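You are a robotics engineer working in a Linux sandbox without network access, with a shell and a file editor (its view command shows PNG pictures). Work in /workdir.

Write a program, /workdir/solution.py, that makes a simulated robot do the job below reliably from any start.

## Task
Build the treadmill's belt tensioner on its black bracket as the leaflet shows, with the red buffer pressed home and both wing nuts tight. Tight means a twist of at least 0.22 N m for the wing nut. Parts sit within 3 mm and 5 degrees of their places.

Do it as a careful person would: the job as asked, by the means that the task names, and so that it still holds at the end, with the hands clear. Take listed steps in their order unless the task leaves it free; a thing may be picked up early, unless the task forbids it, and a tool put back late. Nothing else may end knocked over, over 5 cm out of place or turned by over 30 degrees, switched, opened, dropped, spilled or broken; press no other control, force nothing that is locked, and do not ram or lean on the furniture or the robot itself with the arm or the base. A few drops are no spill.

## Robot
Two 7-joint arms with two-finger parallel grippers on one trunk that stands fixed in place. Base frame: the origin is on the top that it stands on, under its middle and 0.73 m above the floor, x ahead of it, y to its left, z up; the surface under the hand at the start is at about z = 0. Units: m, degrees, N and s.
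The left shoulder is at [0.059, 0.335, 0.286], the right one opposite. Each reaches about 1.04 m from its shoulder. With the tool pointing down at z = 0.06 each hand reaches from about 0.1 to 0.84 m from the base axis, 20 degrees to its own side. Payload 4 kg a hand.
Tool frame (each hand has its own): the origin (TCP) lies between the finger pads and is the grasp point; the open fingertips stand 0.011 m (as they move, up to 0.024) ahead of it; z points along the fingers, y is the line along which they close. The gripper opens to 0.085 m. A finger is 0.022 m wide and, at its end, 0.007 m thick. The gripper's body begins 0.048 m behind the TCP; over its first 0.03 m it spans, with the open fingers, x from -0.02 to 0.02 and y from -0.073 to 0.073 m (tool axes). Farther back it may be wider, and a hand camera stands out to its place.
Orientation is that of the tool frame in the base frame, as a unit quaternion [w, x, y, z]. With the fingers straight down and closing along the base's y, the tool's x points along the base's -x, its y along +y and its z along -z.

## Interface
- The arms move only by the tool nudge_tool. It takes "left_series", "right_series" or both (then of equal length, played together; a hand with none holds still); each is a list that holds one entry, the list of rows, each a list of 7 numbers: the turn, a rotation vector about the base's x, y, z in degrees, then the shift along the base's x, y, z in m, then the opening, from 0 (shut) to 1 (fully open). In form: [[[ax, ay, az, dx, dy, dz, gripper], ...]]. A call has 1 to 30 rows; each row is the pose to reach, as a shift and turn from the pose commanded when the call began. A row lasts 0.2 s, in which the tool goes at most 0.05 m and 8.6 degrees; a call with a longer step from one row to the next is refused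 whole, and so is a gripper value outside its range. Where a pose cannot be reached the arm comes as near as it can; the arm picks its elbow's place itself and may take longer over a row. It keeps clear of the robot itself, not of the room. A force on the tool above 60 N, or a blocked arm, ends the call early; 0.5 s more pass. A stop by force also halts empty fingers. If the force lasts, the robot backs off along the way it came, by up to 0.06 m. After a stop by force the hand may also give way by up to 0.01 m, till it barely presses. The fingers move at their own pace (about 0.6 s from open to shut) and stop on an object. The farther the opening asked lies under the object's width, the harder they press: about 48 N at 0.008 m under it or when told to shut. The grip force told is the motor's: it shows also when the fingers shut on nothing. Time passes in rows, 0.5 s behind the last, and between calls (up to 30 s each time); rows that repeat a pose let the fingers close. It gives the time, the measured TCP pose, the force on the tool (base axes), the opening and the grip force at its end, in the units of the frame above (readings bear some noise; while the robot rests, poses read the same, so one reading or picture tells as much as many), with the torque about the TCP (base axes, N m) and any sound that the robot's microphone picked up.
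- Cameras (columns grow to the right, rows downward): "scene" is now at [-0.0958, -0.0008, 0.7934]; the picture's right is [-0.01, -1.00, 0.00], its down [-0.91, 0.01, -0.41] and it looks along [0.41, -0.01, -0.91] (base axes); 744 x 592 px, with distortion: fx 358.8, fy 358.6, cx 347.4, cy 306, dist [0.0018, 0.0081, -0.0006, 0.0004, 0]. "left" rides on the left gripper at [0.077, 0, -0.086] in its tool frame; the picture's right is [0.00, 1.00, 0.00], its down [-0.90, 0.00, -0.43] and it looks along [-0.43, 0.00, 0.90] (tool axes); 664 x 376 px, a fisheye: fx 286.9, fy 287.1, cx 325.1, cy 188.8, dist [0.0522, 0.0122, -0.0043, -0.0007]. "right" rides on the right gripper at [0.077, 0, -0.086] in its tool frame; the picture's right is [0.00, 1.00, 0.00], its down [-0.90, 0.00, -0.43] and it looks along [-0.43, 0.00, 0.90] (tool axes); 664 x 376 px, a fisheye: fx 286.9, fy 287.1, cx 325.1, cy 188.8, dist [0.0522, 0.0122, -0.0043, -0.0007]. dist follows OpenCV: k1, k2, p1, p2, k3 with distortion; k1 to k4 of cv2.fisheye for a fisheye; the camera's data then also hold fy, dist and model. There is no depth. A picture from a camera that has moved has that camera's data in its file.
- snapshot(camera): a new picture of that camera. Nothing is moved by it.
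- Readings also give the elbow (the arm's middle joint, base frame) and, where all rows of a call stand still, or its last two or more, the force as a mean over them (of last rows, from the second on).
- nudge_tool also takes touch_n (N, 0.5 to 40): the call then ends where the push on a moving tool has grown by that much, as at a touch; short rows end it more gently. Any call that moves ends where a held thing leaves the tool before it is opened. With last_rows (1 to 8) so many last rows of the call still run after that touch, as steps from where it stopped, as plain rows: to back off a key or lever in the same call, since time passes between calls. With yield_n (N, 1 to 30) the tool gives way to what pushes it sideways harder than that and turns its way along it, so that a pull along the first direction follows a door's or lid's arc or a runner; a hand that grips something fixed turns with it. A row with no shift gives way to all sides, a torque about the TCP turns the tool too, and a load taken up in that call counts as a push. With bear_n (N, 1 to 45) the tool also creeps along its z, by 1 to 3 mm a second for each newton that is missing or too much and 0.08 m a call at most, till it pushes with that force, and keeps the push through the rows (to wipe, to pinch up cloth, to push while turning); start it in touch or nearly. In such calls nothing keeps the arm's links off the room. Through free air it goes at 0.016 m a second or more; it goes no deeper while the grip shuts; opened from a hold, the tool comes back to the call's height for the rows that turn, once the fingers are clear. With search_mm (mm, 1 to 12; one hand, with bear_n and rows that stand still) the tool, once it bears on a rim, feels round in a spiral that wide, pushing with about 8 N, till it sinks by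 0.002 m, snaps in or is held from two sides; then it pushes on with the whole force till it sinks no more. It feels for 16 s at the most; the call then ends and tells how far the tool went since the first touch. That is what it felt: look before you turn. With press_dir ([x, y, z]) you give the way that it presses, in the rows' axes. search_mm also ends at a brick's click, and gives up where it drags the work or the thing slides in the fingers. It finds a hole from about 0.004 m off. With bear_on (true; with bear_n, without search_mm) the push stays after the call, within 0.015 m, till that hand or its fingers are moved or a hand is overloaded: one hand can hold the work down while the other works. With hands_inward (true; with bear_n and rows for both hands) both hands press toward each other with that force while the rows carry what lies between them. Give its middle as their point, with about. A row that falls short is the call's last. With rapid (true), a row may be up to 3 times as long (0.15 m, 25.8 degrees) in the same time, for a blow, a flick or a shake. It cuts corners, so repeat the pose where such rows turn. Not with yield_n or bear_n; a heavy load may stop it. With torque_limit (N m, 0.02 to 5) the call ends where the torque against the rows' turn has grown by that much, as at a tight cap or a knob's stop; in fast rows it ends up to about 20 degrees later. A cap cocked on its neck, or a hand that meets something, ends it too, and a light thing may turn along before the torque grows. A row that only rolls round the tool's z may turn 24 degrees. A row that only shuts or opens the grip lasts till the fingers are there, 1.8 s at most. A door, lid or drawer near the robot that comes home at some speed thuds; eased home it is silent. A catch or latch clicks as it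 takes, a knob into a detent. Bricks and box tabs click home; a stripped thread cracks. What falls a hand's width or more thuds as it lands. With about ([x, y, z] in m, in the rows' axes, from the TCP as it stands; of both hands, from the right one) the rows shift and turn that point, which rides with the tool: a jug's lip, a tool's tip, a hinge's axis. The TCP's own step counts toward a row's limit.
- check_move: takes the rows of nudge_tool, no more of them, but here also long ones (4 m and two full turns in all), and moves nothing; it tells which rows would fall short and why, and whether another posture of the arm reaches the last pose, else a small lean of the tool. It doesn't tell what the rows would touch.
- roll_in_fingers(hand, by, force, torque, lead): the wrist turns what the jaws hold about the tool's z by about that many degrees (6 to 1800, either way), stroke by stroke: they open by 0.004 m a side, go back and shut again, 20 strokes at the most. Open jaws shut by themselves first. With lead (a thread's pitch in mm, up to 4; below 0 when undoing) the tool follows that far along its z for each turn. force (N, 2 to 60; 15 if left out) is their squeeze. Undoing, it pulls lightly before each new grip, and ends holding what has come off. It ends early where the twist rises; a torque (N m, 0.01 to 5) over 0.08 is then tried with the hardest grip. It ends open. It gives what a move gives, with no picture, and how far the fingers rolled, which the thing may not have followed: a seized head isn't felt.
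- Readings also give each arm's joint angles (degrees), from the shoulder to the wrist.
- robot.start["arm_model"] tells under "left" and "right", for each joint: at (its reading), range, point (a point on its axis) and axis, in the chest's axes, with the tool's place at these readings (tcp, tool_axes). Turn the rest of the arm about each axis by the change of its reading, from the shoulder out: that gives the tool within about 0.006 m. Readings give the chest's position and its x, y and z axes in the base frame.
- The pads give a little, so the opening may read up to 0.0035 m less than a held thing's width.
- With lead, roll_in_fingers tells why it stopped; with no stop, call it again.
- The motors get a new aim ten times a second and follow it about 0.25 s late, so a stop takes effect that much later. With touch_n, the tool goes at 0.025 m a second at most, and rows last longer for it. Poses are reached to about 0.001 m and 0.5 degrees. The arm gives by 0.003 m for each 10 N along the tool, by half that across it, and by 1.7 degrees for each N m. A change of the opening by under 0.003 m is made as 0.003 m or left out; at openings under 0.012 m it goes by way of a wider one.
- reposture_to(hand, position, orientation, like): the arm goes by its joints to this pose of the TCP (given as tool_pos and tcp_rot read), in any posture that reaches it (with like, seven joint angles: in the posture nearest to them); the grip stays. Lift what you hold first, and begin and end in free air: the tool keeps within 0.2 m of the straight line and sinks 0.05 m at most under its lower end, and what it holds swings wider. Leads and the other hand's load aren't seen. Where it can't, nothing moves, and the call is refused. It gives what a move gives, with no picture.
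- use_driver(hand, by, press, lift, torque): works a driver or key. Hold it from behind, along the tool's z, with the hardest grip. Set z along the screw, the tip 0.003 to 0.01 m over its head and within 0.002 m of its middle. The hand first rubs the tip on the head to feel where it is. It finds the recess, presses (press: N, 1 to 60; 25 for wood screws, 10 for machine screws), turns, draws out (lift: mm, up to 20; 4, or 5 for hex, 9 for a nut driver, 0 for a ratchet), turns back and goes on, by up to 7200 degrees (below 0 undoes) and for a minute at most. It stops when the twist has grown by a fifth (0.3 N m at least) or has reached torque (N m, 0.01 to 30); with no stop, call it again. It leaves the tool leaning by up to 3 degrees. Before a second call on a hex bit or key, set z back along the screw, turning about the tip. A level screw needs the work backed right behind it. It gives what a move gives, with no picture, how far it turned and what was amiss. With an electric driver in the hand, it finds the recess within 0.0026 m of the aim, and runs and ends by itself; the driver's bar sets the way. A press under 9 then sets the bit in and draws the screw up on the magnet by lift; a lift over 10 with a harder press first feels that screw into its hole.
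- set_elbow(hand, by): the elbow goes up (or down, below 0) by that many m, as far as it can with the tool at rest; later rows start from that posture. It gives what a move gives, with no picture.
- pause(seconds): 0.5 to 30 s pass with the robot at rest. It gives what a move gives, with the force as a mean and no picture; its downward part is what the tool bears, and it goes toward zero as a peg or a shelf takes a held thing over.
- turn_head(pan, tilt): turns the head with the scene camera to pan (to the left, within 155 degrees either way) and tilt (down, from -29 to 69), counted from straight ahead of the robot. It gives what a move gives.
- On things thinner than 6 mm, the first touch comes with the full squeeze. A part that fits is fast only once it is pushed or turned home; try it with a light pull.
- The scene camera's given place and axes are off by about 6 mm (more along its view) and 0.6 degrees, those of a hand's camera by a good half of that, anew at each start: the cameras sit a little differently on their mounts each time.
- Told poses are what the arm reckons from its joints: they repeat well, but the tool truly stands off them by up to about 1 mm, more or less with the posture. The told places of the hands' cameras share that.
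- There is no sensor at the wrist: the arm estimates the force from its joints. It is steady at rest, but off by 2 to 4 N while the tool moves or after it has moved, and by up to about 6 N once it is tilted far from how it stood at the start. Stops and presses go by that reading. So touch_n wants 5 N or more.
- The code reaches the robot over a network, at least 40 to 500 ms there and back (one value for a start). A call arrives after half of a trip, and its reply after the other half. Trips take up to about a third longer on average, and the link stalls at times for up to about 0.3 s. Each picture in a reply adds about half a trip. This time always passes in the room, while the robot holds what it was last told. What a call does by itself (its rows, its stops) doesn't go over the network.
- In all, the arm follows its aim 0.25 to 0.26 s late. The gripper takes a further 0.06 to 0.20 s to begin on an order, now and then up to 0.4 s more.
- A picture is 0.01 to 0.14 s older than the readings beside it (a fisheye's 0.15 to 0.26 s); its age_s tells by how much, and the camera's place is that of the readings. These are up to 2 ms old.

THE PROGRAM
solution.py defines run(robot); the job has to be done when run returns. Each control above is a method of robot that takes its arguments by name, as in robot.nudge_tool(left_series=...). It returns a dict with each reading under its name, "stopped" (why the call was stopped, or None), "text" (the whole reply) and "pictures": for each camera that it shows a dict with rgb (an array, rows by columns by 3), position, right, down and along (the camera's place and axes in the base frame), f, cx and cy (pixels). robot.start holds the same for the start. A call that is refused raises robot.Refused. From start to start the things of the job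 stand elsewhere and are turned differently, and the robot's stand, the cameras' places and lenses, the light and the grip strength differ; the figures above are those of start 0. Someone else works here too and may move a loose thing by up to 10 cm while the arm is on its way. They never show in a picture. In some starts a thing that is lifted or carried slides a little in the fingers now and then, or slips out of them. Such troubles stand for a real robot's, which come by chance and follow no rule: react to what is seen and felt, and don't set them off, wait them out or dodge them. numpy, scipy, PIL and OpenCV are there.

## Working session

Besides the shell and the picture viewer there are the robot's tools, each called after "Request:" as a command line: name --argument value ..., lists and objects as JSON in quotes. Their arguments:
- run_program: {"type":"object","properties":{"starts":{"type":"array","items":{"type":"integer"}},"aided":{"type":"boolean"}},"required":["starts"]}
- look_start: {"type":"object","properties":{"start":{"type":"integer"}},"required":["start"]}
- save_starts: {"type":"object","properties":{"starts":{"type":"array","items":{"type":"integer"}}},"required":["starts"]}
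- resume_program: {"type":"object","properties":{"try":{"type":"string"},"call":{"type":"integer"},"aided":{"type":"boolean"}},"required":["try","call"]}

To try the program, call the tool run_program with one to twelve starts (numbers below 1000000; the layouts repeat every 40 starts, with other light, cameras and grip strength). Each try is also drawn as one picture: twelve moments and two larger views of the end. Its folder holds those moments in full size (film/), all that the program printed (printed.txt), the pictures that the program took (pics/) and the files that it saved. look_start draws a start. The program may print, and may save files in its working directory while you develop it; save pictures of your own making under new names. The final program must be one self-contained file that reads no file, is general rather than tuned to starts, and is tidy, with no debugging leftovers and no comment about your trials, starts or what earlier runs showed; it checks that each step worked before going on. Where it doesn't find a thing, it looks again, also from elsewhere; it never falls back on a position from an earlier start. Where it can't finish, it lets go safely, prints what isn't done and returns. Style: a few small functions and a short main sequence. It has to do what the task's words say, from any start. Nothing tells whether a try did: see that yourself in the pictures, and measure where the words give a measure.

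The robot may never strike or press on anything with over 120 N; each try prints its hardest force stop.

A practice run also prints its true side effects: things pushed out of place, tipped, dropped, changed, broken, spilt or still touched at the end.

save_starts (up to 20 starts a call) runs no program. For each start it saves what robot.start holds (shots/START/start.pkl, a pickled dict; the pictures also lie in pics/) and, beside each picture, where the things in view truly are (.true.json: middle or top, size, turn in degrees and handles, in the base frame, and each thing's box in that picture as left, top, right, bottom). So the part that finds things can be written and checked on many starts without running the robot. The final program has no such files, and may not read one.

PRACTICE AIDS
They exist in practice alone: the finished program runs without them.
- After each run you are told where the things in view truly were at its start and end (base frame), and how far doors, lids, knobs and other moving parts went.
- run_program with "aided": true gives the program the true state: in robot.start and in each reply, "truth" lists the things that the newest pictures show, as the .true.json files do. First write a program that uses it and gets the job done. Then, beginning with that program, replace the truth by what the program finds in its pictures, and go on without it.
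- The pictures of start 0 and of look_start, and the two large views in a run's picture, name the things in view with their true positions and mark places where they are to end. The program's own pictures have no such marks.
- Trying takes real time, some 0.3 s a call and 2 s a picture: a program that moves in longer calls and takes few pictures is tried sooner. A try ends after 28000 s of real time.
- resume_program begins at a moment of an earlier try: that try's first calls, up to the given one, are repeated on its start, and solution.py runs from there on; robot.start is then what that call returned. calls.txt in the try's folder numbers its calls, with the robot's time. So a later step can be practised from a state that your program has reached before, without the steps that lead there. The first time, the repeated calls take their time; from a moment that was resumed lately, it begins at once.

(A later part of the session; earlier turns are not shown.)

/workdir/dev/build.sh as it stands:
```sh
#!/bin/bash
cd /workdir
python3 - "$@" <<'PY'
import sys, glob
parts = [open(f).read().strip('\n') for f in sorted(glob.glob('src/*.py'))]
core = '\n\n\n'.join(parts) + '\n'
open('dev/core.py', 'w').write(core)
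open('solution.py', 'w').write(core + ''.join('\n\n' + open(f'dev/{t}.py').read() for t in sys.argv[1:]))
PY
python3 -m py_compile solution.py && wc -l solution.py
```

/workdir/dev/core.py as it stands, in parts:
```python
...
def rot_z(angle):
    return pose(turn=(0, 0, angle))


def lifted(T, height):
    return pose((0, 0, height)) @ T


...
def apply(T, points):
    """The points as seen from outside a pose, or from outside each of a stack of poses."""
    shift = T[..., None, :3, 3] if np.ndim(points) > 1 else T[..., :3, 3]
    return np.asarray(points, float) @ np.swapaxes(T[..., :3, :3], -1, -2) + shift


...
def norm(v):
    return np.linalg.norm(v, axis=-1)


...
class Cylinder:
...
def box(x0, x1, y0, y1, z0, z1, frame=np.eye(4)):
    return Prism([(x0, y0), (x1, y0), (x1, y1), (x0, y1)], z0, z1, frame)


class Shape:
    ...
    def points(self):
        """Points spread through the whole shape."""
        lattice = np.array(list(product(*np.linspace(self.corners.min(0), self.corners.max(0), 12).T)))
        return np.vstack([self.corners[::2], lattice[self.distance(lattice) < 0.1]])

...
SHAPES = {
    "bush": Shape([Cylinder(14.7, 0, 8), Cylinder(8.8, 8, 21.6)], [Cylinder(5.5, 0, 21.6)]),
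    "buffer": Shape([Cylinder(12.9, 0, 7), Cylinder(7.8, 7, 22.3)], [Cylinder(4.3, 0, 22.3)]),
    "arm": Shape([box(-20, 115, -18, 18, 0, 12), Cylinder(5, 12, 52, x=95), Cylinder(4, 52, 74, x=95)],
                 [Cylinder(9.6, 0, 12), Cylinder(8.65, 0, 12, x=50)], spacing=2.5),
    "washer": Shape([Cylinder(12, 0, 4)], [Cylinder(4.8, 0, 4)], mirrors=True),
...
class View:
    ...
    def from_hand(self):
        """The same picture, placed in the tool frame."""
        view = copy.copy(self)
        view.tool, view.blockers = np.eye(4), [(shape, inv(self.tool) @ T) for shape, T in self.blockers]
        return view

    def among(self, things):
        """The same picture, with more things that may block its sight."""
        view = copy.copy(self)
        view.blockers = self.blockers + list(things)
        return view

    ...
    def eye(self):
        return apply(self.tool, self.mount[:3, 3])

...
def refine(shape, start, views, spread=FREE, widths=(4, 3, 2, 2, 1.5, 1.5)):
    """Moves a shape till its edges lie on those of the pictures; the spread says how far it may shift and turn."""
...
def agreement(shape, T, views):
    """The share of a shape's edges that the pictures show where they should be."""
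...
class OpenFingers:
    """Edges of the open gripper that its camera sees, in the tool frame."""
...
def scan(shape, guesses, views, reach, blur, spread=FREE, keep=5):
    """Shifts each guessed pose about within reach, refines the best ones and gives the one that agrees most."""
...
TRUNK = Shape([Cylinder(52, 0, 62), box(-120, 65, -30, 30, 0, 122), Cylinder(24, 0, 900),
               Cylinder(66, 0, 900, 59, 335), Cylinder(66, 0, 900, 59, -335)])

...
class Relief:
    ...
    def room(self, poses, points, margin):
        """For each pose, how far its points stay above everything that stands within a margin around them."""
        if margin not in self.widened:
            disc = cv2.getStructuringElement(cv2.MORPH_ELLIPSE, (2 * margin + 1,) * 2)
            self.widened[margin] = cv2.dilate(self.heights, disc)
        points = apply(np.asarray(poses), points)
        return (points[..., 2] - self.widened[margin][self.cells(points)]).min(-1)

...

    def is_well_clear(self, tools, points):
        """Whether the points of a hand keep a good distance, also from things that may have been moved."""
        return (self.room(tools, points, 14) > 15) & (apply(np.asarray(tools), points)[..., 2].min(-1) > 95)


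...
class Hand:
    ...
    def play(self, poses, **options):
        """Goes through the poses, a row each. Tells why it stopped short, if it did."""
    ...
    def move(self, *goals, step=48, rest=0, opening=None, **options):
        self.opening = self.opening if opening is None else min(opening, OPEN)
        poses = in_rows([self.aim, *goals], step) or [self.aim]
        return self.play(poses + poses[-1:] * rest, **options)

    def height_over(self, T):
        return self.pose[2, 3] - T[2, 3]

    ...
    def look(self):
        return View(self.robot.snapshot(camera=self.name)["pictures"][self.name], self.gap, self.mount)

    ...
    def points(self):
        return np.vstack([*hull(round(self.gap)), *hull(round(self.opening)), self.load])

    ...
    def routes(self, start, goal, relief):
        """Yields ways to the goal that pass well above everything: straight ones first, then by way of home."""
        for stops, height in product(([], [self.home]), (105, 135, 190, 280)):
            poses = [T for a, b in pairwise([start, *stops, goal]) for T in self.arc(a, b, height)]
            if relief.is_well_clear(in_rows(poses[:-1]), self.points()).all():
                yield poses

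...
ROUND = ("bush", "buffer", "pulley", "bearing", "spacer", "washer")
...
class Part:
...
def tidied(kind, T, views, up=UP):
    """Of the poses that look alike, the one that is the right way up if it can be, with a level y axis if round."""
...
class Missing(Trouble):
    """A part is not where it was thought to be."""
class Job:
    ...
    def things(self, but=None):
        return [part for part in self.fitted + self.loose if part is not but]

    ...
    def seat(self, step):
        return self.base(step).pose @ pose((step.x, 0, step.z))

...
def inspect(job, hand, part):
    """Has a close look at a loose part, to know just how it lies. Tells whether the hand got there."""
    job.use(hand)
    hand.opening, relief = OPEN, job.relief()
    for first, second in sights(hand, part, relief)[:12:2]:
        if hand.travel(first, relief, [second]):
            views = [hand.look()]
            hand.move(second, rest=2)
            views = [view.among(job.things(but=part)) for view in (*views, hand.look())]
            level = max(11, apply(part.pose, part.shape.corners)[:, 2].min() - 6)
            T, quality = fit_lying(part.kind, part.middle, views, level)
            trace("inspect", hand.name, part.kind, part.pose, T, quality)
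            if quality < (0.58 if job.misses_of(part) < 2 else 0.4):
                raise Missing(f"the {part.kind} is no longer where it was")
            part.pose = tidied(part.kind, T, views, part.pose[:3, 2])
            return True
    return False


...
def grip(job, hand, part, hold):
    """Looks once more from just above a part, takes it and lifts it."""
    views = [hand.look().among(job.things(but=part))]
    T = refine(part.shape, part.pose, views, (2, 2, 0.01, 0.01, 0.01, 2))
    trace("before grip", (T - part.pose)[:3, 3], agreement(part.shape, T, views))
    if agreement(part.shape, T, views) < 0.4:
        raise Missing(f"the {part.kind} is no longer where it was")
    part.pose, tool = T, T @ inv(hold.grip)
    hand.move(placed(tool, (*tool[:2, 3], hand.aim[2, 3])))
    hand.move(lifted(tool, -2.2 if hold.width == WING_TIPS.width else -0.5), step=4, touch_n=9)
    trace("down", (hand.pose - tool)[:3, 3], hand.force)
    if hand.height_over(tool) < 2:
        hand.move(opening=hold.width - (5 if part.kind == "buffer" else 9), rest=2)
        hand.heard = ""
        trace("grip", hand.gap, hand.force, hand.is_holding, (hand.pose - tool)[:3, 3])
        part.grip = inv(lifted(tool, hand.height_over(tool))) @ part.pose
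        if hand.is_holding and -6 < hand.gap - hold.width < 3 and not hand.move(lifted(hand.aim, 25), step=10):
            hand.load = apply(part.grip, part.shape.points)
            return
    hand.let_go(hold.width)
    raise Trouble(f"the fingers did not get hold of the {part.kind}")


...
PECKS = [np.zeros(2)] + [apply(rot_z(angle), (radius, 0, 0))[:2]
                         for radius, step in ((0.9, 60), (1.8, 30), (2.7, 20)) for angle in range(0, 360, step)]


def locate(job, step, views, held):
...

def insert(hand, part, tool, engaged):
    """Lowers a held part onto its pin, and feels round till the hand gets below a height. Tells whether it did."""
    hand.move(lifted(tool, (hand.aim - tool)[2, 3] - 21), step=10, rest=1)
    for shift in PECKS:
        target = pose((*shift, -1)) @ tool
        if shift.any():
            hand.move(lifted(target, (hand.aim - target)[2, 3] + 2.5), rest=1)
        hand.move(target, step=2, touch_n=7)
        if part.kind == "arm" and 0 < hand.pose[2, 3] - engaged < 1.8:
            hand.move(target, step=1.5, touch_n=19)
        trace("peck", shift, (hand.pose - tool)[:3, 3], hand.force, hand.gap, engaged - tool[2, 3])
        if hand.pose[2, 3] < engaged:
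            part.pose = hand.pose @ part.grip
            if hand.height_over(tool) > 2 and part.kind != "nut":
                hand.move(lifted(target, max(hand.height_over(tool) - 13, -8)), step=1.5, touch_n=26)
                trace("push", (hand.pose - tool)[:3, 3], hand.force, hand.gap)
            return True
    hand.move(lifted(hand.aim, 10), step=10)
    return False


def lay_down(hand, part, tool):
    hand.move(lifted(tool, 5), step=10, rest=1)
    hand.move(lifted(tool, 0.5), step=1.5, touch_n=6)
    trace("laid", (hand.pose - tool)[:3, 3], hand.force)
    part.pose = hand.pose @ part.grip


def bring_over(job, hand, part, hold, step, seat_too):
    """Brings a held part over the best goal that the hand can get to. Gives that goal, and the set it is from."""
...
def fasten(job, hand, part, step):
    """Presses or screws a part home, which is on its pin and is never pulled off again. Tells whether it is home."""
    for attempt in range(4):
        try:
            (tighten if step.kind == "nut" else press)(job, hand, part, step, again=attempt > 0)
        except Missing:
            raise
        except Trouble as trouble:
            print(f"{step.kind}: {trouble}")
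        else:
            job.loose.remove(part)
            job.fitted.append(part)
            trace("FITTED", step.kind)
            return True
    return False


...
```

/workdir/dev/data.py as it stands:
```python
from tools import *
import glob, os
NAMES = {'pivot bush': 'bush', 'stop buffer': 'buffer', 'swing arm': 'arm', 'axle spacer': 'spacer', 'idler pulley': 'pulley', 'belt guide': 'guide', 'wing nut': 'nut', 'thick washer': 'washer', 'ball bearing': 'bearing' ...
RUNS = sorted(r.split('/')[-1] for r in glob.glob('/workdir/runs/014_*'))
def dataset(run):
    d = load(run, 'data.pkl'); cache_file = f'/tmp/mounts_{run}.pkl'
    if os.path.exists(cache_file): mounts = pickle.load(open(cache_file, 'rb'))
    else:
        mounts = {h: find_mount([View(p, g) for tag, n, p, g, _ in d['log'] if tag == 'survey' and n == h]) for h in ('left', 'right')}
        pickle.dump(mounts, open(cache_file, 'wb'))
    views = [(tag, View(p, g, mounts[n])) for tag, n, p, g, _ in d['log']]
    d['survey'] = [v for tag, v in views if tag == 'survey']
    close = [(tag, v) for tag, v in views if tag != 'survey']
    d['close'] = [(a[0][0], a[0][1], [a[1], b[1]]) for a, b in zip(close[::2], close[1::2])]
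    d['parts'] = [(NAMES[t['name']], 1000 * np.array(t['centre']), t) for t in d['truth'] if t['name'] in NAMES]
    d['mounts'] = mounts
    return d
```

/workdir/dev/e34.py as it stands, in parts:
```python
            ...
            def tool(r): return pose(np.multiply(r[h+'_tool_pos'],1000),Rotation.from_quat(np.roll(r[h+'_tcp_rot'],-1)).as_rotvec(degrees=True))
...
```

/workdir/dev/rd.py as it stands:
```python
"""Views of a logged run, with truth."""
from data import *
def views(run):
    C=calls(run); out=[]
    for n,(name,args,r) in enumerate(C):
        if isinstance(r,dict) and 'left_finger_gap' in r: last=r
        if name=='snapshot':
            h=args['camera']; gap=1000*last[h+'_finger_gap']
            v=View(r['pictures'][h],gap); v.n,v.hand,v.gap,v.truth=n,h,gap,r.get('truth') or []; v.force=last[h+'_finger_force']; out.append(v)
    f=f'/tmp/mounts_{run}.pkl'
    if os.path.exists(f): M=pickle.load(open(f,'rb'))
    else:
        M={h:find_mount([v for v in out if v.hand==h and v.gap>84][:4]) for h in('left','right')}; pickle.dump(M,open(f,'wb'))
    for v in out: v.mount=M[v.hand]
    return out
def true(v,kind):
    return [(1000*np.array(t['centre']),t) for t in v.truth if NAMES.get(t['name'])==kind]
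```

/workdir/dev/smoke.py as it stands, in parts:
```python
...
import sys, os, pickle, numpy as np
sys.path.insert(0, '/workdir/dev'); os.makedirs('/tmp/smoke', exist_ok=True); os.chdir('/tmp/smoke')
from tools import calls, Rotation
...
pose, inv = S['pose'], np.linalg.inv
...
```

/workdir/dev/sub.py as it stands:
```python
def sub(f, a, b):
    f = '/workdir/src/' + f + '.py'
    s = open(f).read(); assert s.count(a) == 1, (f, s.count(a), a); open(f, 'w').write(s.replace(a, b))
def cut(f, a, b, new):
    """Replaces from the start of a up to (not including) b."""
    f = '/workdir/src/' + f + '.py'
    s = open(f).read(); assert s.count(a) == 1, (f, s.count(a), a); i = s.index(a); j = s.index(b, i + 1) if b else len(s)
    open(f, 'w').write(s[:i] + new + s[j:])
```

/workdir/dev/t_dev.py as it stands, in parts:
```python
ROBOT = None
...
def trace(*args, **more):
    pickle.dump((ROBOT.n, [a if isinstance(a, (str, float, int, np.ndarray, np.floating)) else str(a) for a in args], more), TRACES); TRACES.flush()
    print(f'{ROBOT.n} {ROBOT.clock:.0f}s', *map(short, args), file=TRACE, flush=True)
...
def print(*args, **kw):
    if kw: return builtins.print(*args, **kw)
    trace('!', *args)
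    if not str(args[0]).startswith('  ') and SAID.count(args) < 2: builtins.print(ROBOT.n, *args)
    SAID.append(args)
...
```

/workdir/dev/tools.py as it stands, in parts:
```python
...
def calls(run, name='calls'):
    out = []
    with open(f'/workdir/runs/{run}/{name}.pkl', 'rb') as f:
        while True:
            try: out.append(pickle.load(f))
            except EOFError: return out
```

View /tmp/t.png

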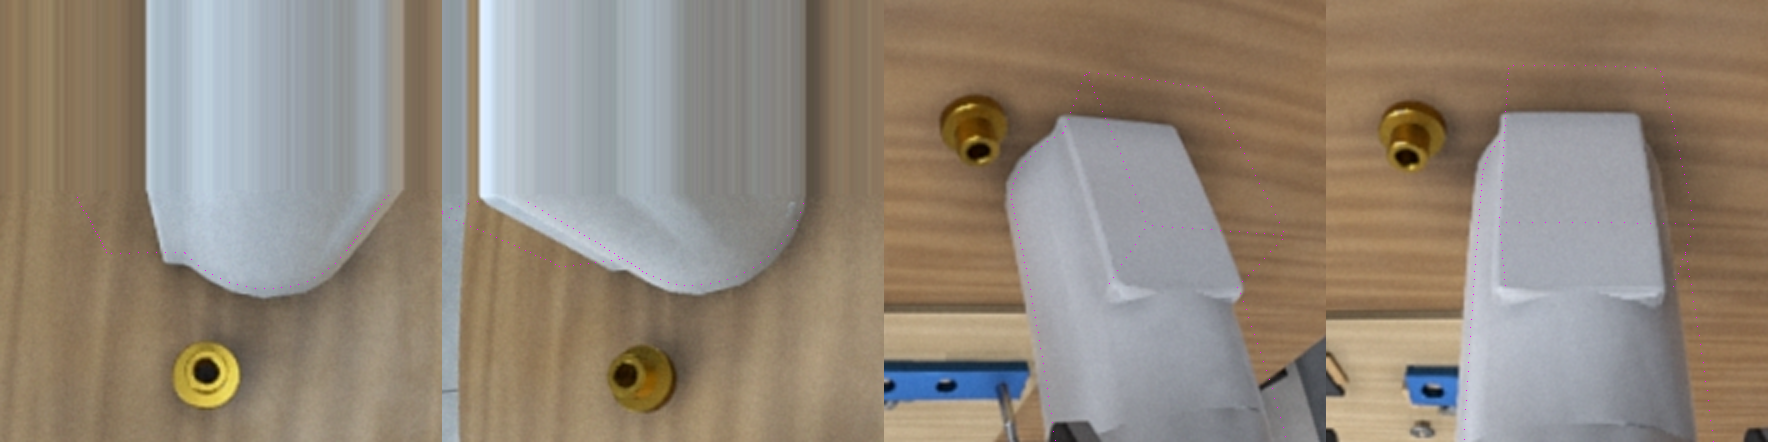

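```bash
cd /workdir && export OMP_NUM_THREADS=1 && grep -E "inspect|before grip|shove|! [a-z]" runs/022_start188/trace.txt | cut -c1-170 | awk '$3=="inspect"{print $1,$4,$5,$6,$8,$9,$10; next} {print}' | tail -48; for r in runs/022_*; do echo -n "$(basename $r): "; awk '$3=="inspect"{printf "%s%s ", substr($5,1,2), substr($NF,3)}' $r/trace.txt | cut -c1-160; echo; done | grep -v '^$'
```

```text
427 914s ! spacer: the spacer is no longer where it was
460 left spacer <124.3,-33.7,-0.0 <122.0,-35.0,-0.0 0.0,-0.0,49.7> 0.74
463 998s shove left <111.5,-53.2,25.7 -173.9,46.6,0.0> <124.0,-31.5,25.7 -173.9,46.6,0.0>
466 1004s ! spacer: the spacer could not be taken as it lay
471 left spacer <132.5,-16.8,0.0 <133.1,-14.7,-0.0 0.0,-0.0,46.7> 0.75
474 1020s before grip -0.1,-0.4,-0.0 0.28
474 1020s ! spacer: the spacer is no longer where it was
509 left spacer <135.4,-13.4,-0.0 <132.8,-13.7,-0.0 0.0,-0.0,66.2> 0.72
512 1104s before grip 0.8,0.1,-0.0 0.36
512 1104s ! spacer: the spacer is no longer where it was
545 left spacer <135.4,-13.6,-0.0 <132.8,-13.8,-0.0 0.0,-0.0,84.2> 0.73
549 1185s shove right <129.2,6.8,25.7 179.3,15.7,-0.0> <133.5,-17.8,25.7 179.3,15.7,-0.0>
552 1191s ! spacer: the spacer could not be taken as it lay
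557 right spacer <136.4,-34.5,0.0 <138.3,-37.5,-0.0 -0.0,-0.0,-38.0> 0.78
560 1206s before grip 0.7,-0.1,-0.0 0.71
595 left bearing <220.3,-270.2,17.0 <219.1,-272.0,17.0 -0.0,-0.0,27.9> 0.91
599 1280s before grip 1.1,-0.8,0.0 0.81
641 left pulley <101.3,-130.4,-0.0 <100.7,-132.3,-0.0 0.0,-0.0,139.3> 0.78
644 1354s before grip -0.2,-0.7,0.0 0.64
688 right bearing <385.3,-270.6,17.0 <385.4,-271.2,17.0 -0.0,-0.0,-175.2> 0.95
691 1439s before grip 0.3,0.2,0.0 0.84
725 right washer <380.3,-195.6,17.0 <380.4,-195.9,17.0 0.0,-0.0,66.7> 0.94
728 1497s before grip 0.3,-0.0,-0.0 0.90
761 left nut <427.9,-99.2,17.0 <429.3,-101.1,17.0 52.1,82.0,66.0> 0.72
764 1564s before grip -1.1,0.6,-0.0 0.30
764 1564s ! nut: the nut is no longer where it was
797 left nut <428.1,-99.6,17.0 <429.5,-101.0,17.0 51.9,82.2,66.2> 0.71
799 1635s shove left <463.4,-119.4,34.7 -76.1,163.1,0.0> <429.0,-90.5,34.7 -76.1,163.1,0.0>
802 1644s ! nut: the nut could not be taken as it lay
807 left nut <398.0,-74.6,17.0 <410.3,-77.2,17.0 90.3,25.5,49.3> 0.82
810 1660s before grip 1.0,-0.3,-0.0 0.69
826 left nut <418.9,-81.3,13.5 <418.2,-82.1,9.0 -0.0,-0.0,-142.1> 0.75
829 1695s before grip -2.3,0.4,-0.0 0.66
916 left guide <152.8,-261.7,9.0 <150.8,-262.5,9.0 -97.5,45.5,97.5> 0.95
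919 1948s before grip 0.0,-0.3,-0.0 0.37
919 1948s ! guide: the guide is no longer where it was
954 left guide <152.7,-261.3,9.0 <150.9,-262.5,9.0 -97.5,45.5,97.5> 0.95
957 2027s before grip 0.0,-0.0,-0.0 0.36
957 2027s ! guide: the guide is no longer where it was
990 left guide <152.6,-261.6,9.0 <150.8,-262.8,9.0 -97.5,45.5,97.5> 0.94
992 2094s shove left <160.7,-274.1,28.0 166.5,44.6,-29.4> <148.2,-252.5,28.0 166.5,44.6,-29.4>
995 2106s ! guide: the guide could not be taken as it lay
1000 left guide <140.3,-244.6,9.0 <103.3,-192.7,9.0 42.2,82.6,-42.2> 0.92
1003 2123s before grip -0.2,1.2,-0.0 0.65
1019 left guide <385.3,-71.8,18.1 <383.8,-73.7,18.0 -46.8,80.9,46.8> 0.90
1022 2161s before grip 0.9,0.1,0.0 0.94
1038 left guide <400.4,-24.9,9.7 <400.4,-27.6,9.0 0.0,0.0,-119.8> 0.89
1041 2196s before grip -1.4,-0.2,-0.0 0.61
022_start162: bu82 bu82 bu85 ar81 
022_start170: bu83 bu77 ar85 wa94 nu71 nu74 sp78 be94 pu72 be91 wa93 nu77 nu67 gu89 gu86 
022_start171: bu82 bu87 ar79 wa91 nu79 nu73 nu74 sp71 be92 pu73 be95 wa93 nu73 nu70 gu86 
022_start174: bu61 bu79 bu78 ar72 wa90 nu59 nu70 sp66 sp67 sp75 be91 pu69 be89 wa91 nu76 nu76 nu73 gu91 gu82 
022_start180: bu81 bu84 ar80 
022_start182: bu83 bu83 ar86 wa91 nu75 nu76 nu72 nu71 sp77 be91 pu75 be94 wa93 nu79 nu77 nu72 gu94 
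022_start183: bu82 bu90 ar80 ar89 wa95 nu80 nu76 nu77 sp79 sp76 be93 pu73 be94 wa94 nu78 nu71 gu88 
022_start184: bu86 bu82 bu81 ar84 wa93 wa84 nu74 nu73 sp79 sp72 sp79 be91 pu73 be89 wa91 nu79 nu72 gu89 gu82 
022_start188: bu84 bu86 ar82 wa93 nu72 nu75 nu75 nu70 sp77 sp75 sp74 sp75 sp72 sp73 sp78 be91 pu78 be95 wa94 nu72 nu71 nu82 nu75 gu95 gu95 gu94 gu92 gu90 gu89 
022_start192: bu78 bu82 bu81 bu82 bu82 bu80 bu81 bu82 bu82 bu82 bu81 bu81 
022_start193: bu83 bu84 ar79 ar83 wa93 nu77 nu74 nu73 sp77 be95 pu74 be94 wa94 nu75 nu75 nu68 gu84 
022_start199: bu88 bu83 ar85 wa92 nu78 nu73 sp79 be92 pu79 be94 wa90 nu78 nu75 gu85 gu89 
```

```bash
cd /workdir && export OMP_NUM_THREADS=1 && cat > dev/e41.py <<'EOF'
"""Mount estimates, their agreement, and the error of the inspections against truth."""
from rd import *
import glob
for f in sorted(glob.glob(f'/workdir/runs/{sys.argv[1]}*/trace.pkl')):
    run=f.split('/')[-2]; V=views(run); Tr=calls(run,'trace')
    for h in ('left','right'):
        vs=[v for v in V if v.hand==h and v.gap>84][:4]; fs=[v.from_hand() for v in vs]
        for v in fs: v.blockers=[]
        E=[]
        for n,a,m in Tr:
            if a[0]=='inspect' and a[1]==h and a[2] in ROUND:
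                v=min(V,key=lambda v:abs(v.n-n)); p=apply(a[4],SHAPES[a[2]].middle); ts=true(v,a[2])
                if ts: E.append((p-min((t[0] for t in ts),key=lambda t:norm(t-p)))@v.tool[:3,:3])
        G=[a[2] for k,(n,a,m) in enumerate(Tr) if a[0]=='before grip' and Tr[k-1][1][1]==h]
        print(run[-3:],h[0],err(vs[0].mount).round(1),round(agreement(OpenFingers(),np.eye(4),fs),2),len(E),np.median(E,0).round(1) if E else '',np.round(np.median(G),2) if G else '')
EOF
dev/py e41.py 022; dev/py e41.py 021
```

```text
162 l [ 1.2 -3.6  3.3  0.   0.1  0. ] 0.95 1 [ 0.8 -0.   0.2] 0.73
162 r [-1.9  1.3  0.1 -0.2 -0.1 -0.2] 0.93 2 [ 0.5 -0.2  0.2] 0.8
170 l [ 0.7 -2.4  2.  -0.   0.2  0.1] 0.95 5 [ 1.2 -0.7  0.2] 0.68
170 r [ 2.1  1.8  1.4 -0.1 -0.1 -0.3] 0.94 3 [ 0.2 -0.2  0. ] 0.7
171 l [-0.4 -0.3  3.7  0.2 -0.4 -0.4] 0.94 4 [-0.7 -1.   0.2] 0.69
171 r [-3.9 -0.7  3.3 -0.1  0.   0.2] 0.92 4 [-0.5 -0.3  0. ] 0.75
174 l [-4.   2.3  1.8 -0.1 -0.  -0.1] 0.95 4 [-0.2  1.1 -0. ] 0.7
174 r [-2.1  1.2  3.6  0.1 -0.  -0.3] 0.9 7 [-0.3  0.5  0.2] 0.69
180 l [-1.7 -0.5 -6.3 -0.1 -0.1 -0.1] 0.95 1 [ 1.1  0.  -0.1] 0.67
180 r [ 1.2  3.6 -1.   0.2 -0.2 -0. ] 0.95 1 [-0.4 -0.9  1.2] 0.81
182 l [ 1.1 -0.6  0.9 -0.3  0.  -0. ] 0.95 4 [ 1.4 -0.   0.3] 0.69
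182 r [ 2.5 -2.1 -1.6  0.1 -0.1 -0.1] 0.93 4 [-0.  -0.5  0.3] 0.8
183 l [-3.5 -0.7  1.9  0.  -0.1  0. ] 0.95 3 [ 1.3 -0.6 -0. ] 0.78
183 r [-2.9 -1.4  1.4  0.   0.2 -0.4] 0.95 6 [ 0.5 -0.6  0. ] 0.75
184 l [ 0.2 -0.7  4.5 -0.1 -0.2 -0.1] 0.94 7 [0.6 0.3 0. ] 0.73
184 r [ 1.1 -3.2  5.5  0.   0.1 -0. ] 0.93 5 [-0.   0.1 -0. ] 0.69
188 l [-1.5  3.8  3.8  0.2  0.1 -0.1] 0.95 8 [ 2.1  0.3 -0. ] 0.61
188 r [-1.2 -3.8 -4.8  0.  -0.2 -0.3] 0.94 6 [ 0.4 -0.1  0.1] 0.8
192 l [-0.2  0.8  2.8  0.1 -0.2 -0. ] 0.95 1 [ 0.8  0.3 -0.3] 
192 r [-0.2 -1.1  2.   0.2  0.1  0.2] 0.94 11 [-0.2  0.5  0. ] 
193 l [ 0.2  2.  -8.2 -0.2 -0.  -0.5] 0.96 6 [0.3 0.2 0. ] 0.66
193 r [-1.5  1.   3.5 -0.2 -0.  -0.2] 0.94 2 [ 0.4 -0.7  0.7] 0.74
199 l [-0.3 -3.7 -1.3 -0.   0.   0. ] 0.96 3 [-0.8  1.6  0. ] 0.72
199 r [-6.2  0.3 -2.3 -0.1 -0.1 -0.4] 0.94 5 [ 0.4 -0.2  0.4] 0.81
121 l [-1.9  1.8  6.4  0.   0.  -0.2] 0.93 1 [-0.1 -0.3  0.5] 0.67
121 r [ 0.5  0.1 -7.7  0.  -0.1  0.2] 0.95 4 [-0.  -0.1  0.1] 0.8
123 l [-1.5  0.5 -1.6  0.   0.2 -0.2] 0.95 4 [0.9 0.3 0.3] 0.64
123 r [-0.5  0.1  5.7 -0.2 -0.5 -0.2] 0.95 1 [ 0.3  0.3 -0. ] 0.75
124 l [-0.3  0.1  0.9  0.  -0.1 -0.3] 0.95 4 [0.5 0.6 0.4] 0.72
124 r [-0.  -2.2  4.5  0.  -0.1  0.1] 0.94 1 [ 0.1  0.3 -0. ] 0.83
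125 l [-2.8  0.6  2.8 -0.2  0.3  0.1] 0.95 4 [1.6 0.3 0. ] 0.71
125 r [-0.3  1.  -2.8  0.1  0.5 -0. ] 0.96 4 [0.5 0.4 0.4] 0.75
126 l [-0.7  0.2  5.7  0.1  0.2 -0. ] 0.94 7 [ 0.1 -0.1  0. ] 0.71
126 r [-1.2  0.5 -0.1  0.1  0.  -0.2] 0.93 1 [ 0.4 -0.7  0.8] 0.71
127 l [-1.8  1.6  4.9  0.2 -0.2  0.2] 0.95 3 [ 0.7 -0.2  0. ] 0.66
127 r [ 2.4 -1.7  4.7 -0.   0.1  0.3] 0.95 5 [ 0.9 -0.7  0. ] 0.77
128 l [ 0.4 -1.9  1.3  0.1  0.3  0.1] 0.94 5 [ 0.9 -1.5  0.2] 0.65
128 r [-2.5 -1.7  3.6 -0.   0.1 -0.1] 0.93 3 [0.2 0.3 0. ] 0.82
129 l [-1.7 -1.7 -6.8 -0.3 -0.2 -0.3] 0.95 4 [1.  0.4 0.4] 0.74
129 r [ 1.5  0.5  0.7  0.1 -0.1 -0.2] 0.94 4 [-0.1  0.2  0.1] 0.72
132 l [ 5.7 -0.5 -5.4  0.1  0.2  0. ] 0.94 3 [0.5 0.5 0.2] 0.7
132 r [-3.3 -0.5 -1.4  0.   0.1  0. ] 0.93 5 [ 0.5 -0.2  0. ] 0.73
133 l [-1.4 -1.3 -3.9  0.5 -0.  -0.1] 0.92 5 [0.4 0.  0. ] 0.63
133 r [ 1.4  1.   0.8  0.2 -0.  -0.1] 0.95 3 [-0.3 -1.   0.3] 0.69
135 l [-4.1  1.2 -0.6 -0.2 -0.3  0.2] 0.94 5 [1.  0.6 0.2] 0.65
135 r [-0.  -0.1 -1.8 -0.2  0.2  0. ] 0.94 7 [-0.5 -0.3  0.8] 0.8
136 l [-0.3  0.6 -4.2  0.  -0.3 -0.1] 0.95 4 [ 1.3 -0.2  0.3] 0.63
136 r [-0.8  1.9 -6.   0.   0.2 -0.1] 0.93 5 [0.5 0.  0. ] 0.73
```

```bash
cd /workdir && export OMP_NUM_THREADS=1 && cat > dev/e42.py <<'EOF'
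"""The look before a grip: refine alone against a scan, with truth."""
from rd import *
import glob
rows=[]
for f in sorted(glob.glob(f'/workdir/runs/{sys.argv[1]}*/trace.pkl')):
    run=f.split('/')[-2]; V=views(run); Tr=calls(run,'trace')
    for n,a,m in Tr:
        if a[0]=='fetch': things=[Part(k,T) for k,T in m['loose']+m['fitted']]
        if a[0]=='inspect': kind,T0=a[2],a[4]
        if a[0]=='before grip':
            v=next(v for v in V if v.n==n); S=SHAPES[kind]; mid=apply(T0,S.middle)
            me=min((p for p in things if p.kind==kind),key=lambda p:norm(p.middle-mid))
            vs=[v.among(p for p in things if p is not me)]
            T0=tidied(kind,T0,[]) if kind!='guide' else T0
            A=refine(S,T0,vs,(2,2,.01,.01,.01,2)); qa=agreement(S,A,vs)
            B,qb=scan(S,[T0],vs,(4,4,0),1,(2,2,.01,.01,.01,2))
            ts=true(v,kind); t=min((t[0] for t in ts),key=lambda t:norm(t-mid)) if ts else mid*np.nan
            R=v.tool[:3,:3]; rows.append((qa,qb,norm((A-B)[:2,3])))
            if norm((A-B)[:2,3])>0.4: print(run[-3:],n,v.hand[0],kind,round(qa,2),round(qb,2),'err',((apply(A,S.middle)-t)@R).round(1),((apply(B,S.middle)-t)@R).round(1))
rows=np.array(rows); print(len(rows),rows.mean(0),np.sort(rows[:,1])[:8])
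EOF
dev/py e42.py 02[12]
```

```text
124 295 l spacer 0.62 0.66 err [0.1 0.8 0. ] [0.8 0.7 0. ]
125 306 l washer 0.74 0.65 err [2.3 0.3 0. ] [2.7 1.2 0. ]
125 378 r nut 0.01 0.01 err [-12.3 -84.2  -0.1] [-13.8 -86.3  -0.1]
125 884 r guide 0.78 0.77 err [ 0.9  0.  -0.5] [ 2.   0.  -1.1]
126 39 l bush 0.67 0.7 err [ 0.4 -0.3  0.1] [ 1.1 -0.5  0. ]
126 619 l guide 0.69 0.7 err [ 0.3 -0.2 -0. ] [ 0.5 -0.8 -0. ]
127 524 r nut 0.0 0.01 err [-62.5  12.3  -0.1] [-58.2  10.2  -0.1]
128 439 l spacer 0.5 0.55 err [ 1.6 -0.1 -0. ] [ 2.5 -0.6 -0. ]
135 39 l bush 0.65 0.67 err [-0.4  0.7  0.2] [ 0.2 -0.1  0.2]
136 396 l bearing 0.58 0.69 err [ 1.5 -0.8  0.5] [2.4 0.4 0.5]
162 38 l bush 0.69 0.71 err [0.5 0.2 0.2] [ 1.1 -0.1  0.2]
171 361 l bearing 0.72 0.7 err [-0.3 -1.3  0.5] [ 0.1 -0.4  0.5]
171 480 l bearing 0.73 0.69 err [ 0.8 -1.7  0.5] [ 1.2 -1.2  0.5]
174 40 r bush 0.5 0.46 err [ 0.6 -0.6  0.2] [ 1.5 -0.3  0.2]
174 696 r guide 0.63 0.61 err [ 0.3  0.5 -0.2] [ 1.6  0.1 -1.4]
183 404 r spacer 0.65 0.59 err [-0.1  0.2 -0. ] [ 0.9  0.2 -0.1]
184 75 r buffer 0.03 0.04 err [-14.9 -49.1   3.4] [-16.9 -51.6   3.8]
188 195 l nut 0.31 0.57 err [-0.5 -0.4  0. ] [1.5 0.1 0. ]
188 390 l spacer 0.28 0.61 err [-0.9  1.2  0. ] [ 2.5 -0.1 -0. ]
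188 427 l spacer 0.27 0.62 err [-0.8  1.8  0. ] [ 2.4  0.3 -0. ]
188 474 l spacer 0.28 0.61 err [-0.9  2.1  0. ] [ 2.1 -0.  -0. ]
188 512 l spacer 0.36 0.58 err [-1.4  0.5  0. ] [ 1.3 -0.   0. ]
188 764 l nut 0.3 0.57 err [ 0.1 -0.7  0. ] [2.1 0.1 0. ]
188 919 l guide 0.37 0.76 err [-1.5  0.   0. ] [ 1.9  0.1 -0. ]
188 957 l guide 0.36 0.72 err [-1.2 -0.   0. ] [2.2 0.1 0. ]
330 [0.71 0.71 0.17] [0.01 0.01 0.04 0.05 0.46 0.49 0.5  0.51]
```

```bash
cd /workdir && export OMP_NUM_THREADS=1 && cat > /tmp/p.py <<'EOF'
import sys; sys.path.insert(0,'/workdir/dev')
from sub import *
sub('f_room','''               Cylinder(66, 0, 900, 59, 335), Cylinder(66, 0, 900, 59, -335)])''',
'''               *(solid for y in (335, -335) for solid in (Cylinder(54, 0, 900, 59, y), box(5, 59, y - 36, y + 36, 0, 110)))])''')
sub('f_room','''    def is_well_clear(self, tools, points):
        """Whether the points of a hand keep a good distance, also from things that may have been moved."""
        return (self.room(tools, points, 14) > 15)''','''    def is_well_clear(self, tools, points, margin=14):
        """Whether the points of a hand keep a good distance, also from things that may have been moved."""
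        return (self.room(tools, points, margin) > 15)''')
sub('g_hand','''        for stops, height in product(([], [self.home]), (105, 135, 190, 280)):''','''        for margin, stops, height in product((14, 4), ([], [self.home]), (105, 135, 190, 280)):''')
sub('g_hand','''self.points()).all():
                yield''','''self.points(), margin).all():
                yield''')
cut('k_take','''    views = [hand.look().among(job.things(but=part))]''','''        raise Missing(f"the {part.kind} is no longer where it was")
    part.pose, tool''','''    views = [hand.look().among(job.things(but=part))]
    T, quality = scan(part.shape, [part.pose], views, (4, 4, 0), 1, (2, 2, 0.01, 0.01, 0.01, 2))
    trace("before grip", (T - part.pose)[:3, 3], quality)
    if quality < 0.38:
''')
cut('l_place','def insert(','def lay_down','''def push_on(hand, tool):
    """Pushes a held part further onto its pin, as hard as the grip allows."""
    hand.move(lifted(hand.aim, max(-13, -8 - hand.height_over(tool))), step=1.5, touch_n=26 - max(hand.force[2] - 3, 0))
    trace("push", (hand.pose - tool)[:3, 3], hand.force, hand.gap)


def peck(hand, part, tool, engaged):
    """Tries places round a pin with a held part, till the hand gets below a height. Tells whether it did."""
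    for shift in PECKS:
        target = pose((*shift, -1)) @ tool
        if shift.any():
            hand.move(lifted(target, (hand.aim - target)[2, 3] + 2.5), rest=1)
        hand.move(target, step=2, touch_n=7)
        trace("peck", shift, (hand.pose - tool)[:3, 3], hand.force, hand.gap, engaged - tool[2, 3])
        if hand.pose[2, 3] < engaged:
            part.pose = hand.pose @ part.grip
            if hand.height_over(tool) > 2 and part.kind != "nut":
                push_on(hand, tool)
            return True
    return False


def rub(hand, part, tool, engaged):
    """Slides a held part round on a pin that fits it closely, till it can be pushed well below a height."""
    hand.move(lifted(tool, -1), step=2, touch_n=7)
    level = engaged + 2
    for shifts in np.array_split(SPIRAL, 40):
        trace("rub", shifts[0], (hand.pose - tool)[:3, 3], hand.force, hand.torque)
        if hand.pose[2, 3] < level - 1:
            if hand.height_over(tool) > 2:
                push_on(hand, tool)
            if hand.pose[2, 3] < engaged - 2.5:
                part.pose = hand.pose @ part.grip
                return True
        level = hand.pose[2, 3]
        hand.play([pose((*shift, hand.height_over(tool) - 4)) @ tool for shift in shifts])
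    return False


def insert(hand, part, tool, engaged):
    """Lowers a held part onto its pin, and feels round till it is on. Tells whether it is."""
    hand.move(lifted(tool, (hand.aim - tool)[2, 3] - 21), step=10, rest=1)
    is_on = (rub if part.kind == "arm" else peck)(hand, part, tool, engaged)
    if not is_on:
        hand.move(lifted(hand.aim, 14), step=10)
    return is_on


''')
sub('l_place','''for angle in range(0, 360, step)]
''','''for angle in range(0, 360, step)]
SPIRAL = [apply(rot_z(720 * radius), (radius, 0, 0))[:2] for radius in np.sqrt(np.linspace(0.6, 16, 200))]
''')
sub('m_fasten','''    """Presses or screws a part home, which is on its pin and is never pulled off again. Tells whether it is home."""
''','''    """Presses or screws a part home. It is taken anew only if it merely perches on its pin. Tells whether it is home."""
''')
sub('m_fasten','''        except Missing:
            raise
        except Trouble as trouble:
''','''        except Trouble as trouble:
            is_perched = step.kind != "nut" and (part.pose - job.seat(step))[2, 3] > step.entry - 2
            if isinstance(trouble, Missing) or attempt and is_perched:
                raise
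''')
EOF
python3 /tmp/p.py && cat > dev/t_arm.py <<'EOF'
OFFSETS = [(0, 0, 0), (2, 0, 0), (0, -2, 0), (-1.5, 1.5, 0.7), (0, 0, -1), (0, 0, 0)]
plain_deliver = deliver
def deliver(job, hand, part, hold, step):
    if step.kind != 'arm': return plain_deliver(job, hand, part, hold, step)
    for x, y, yaw in OFFSETS[:-1]:
        goal, goals = bring_over(job, hand, part, hold, step, True)
        if not goals.on_seat: return plain_deliver(job, hand, part, hold, step)
        goal = goal @ pose((x, y, 0), (0, 0, yaw)); tool = goal @ inv(part.grip); n = ROBOT.n
        ok = insert(hand, part, tool, (tool + job.seat(step) - goal)[2, 3] + step.entry - 2.5)
        trace('TRIAL', x, y, yaw, ok, ROBOT.n - n)
        hand.move(lifted(hand.aim, 45), step=5)
    return plain_deliver(job, hand, part, hold, step)
plain_install = install
def install(job, step):
    return len(job.fitted) < 4 and plain_install(job, step)
EOF
dev/build.sh t_log t_dev && dev/py smoke.py 63 2>&1 | tail -3; dev/build.sh t_log t_dev t_arm && dev/py smoke.py 77 2>&1 | tail -3; dev/py st.py 022_start192:38 | tail -3
```

```text
1642 solution.py
fitted 12
1659 solution.py
239 Not done: washer, nut, spacer, bearing, pulley, bearing, washer, nut, guide
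fitted 3
022_start192:38 bush [ 34.92 245.98  -0.  ] tilt 0.0 az -165 yaw 15.1
  holds {'right': (206, [(18, 10), (18, 20), (18, 30), (18, 40), (18, 50), (18, 60)]), 'left': (98, [(18, 30), (18, 40), (18, 50), (30, 40)])}
   120 6 [(26, 'r', 10, 10), (31, 'r', 10, 10), (33, 'r', 10, 10)];   1793 50 [(27, 'r', 10, 10), (32, 'r', 10, 10), (34, 'r', 10, 10)];   120 50 [(26, 'r', 10, 10), (31, 'r', 10, 10), (33, 'r', 10, 10)];   900 38 [(351, 'r', 40, 50), (352, 'r', 40, 50), (352, 'l', 50, 40)];
```

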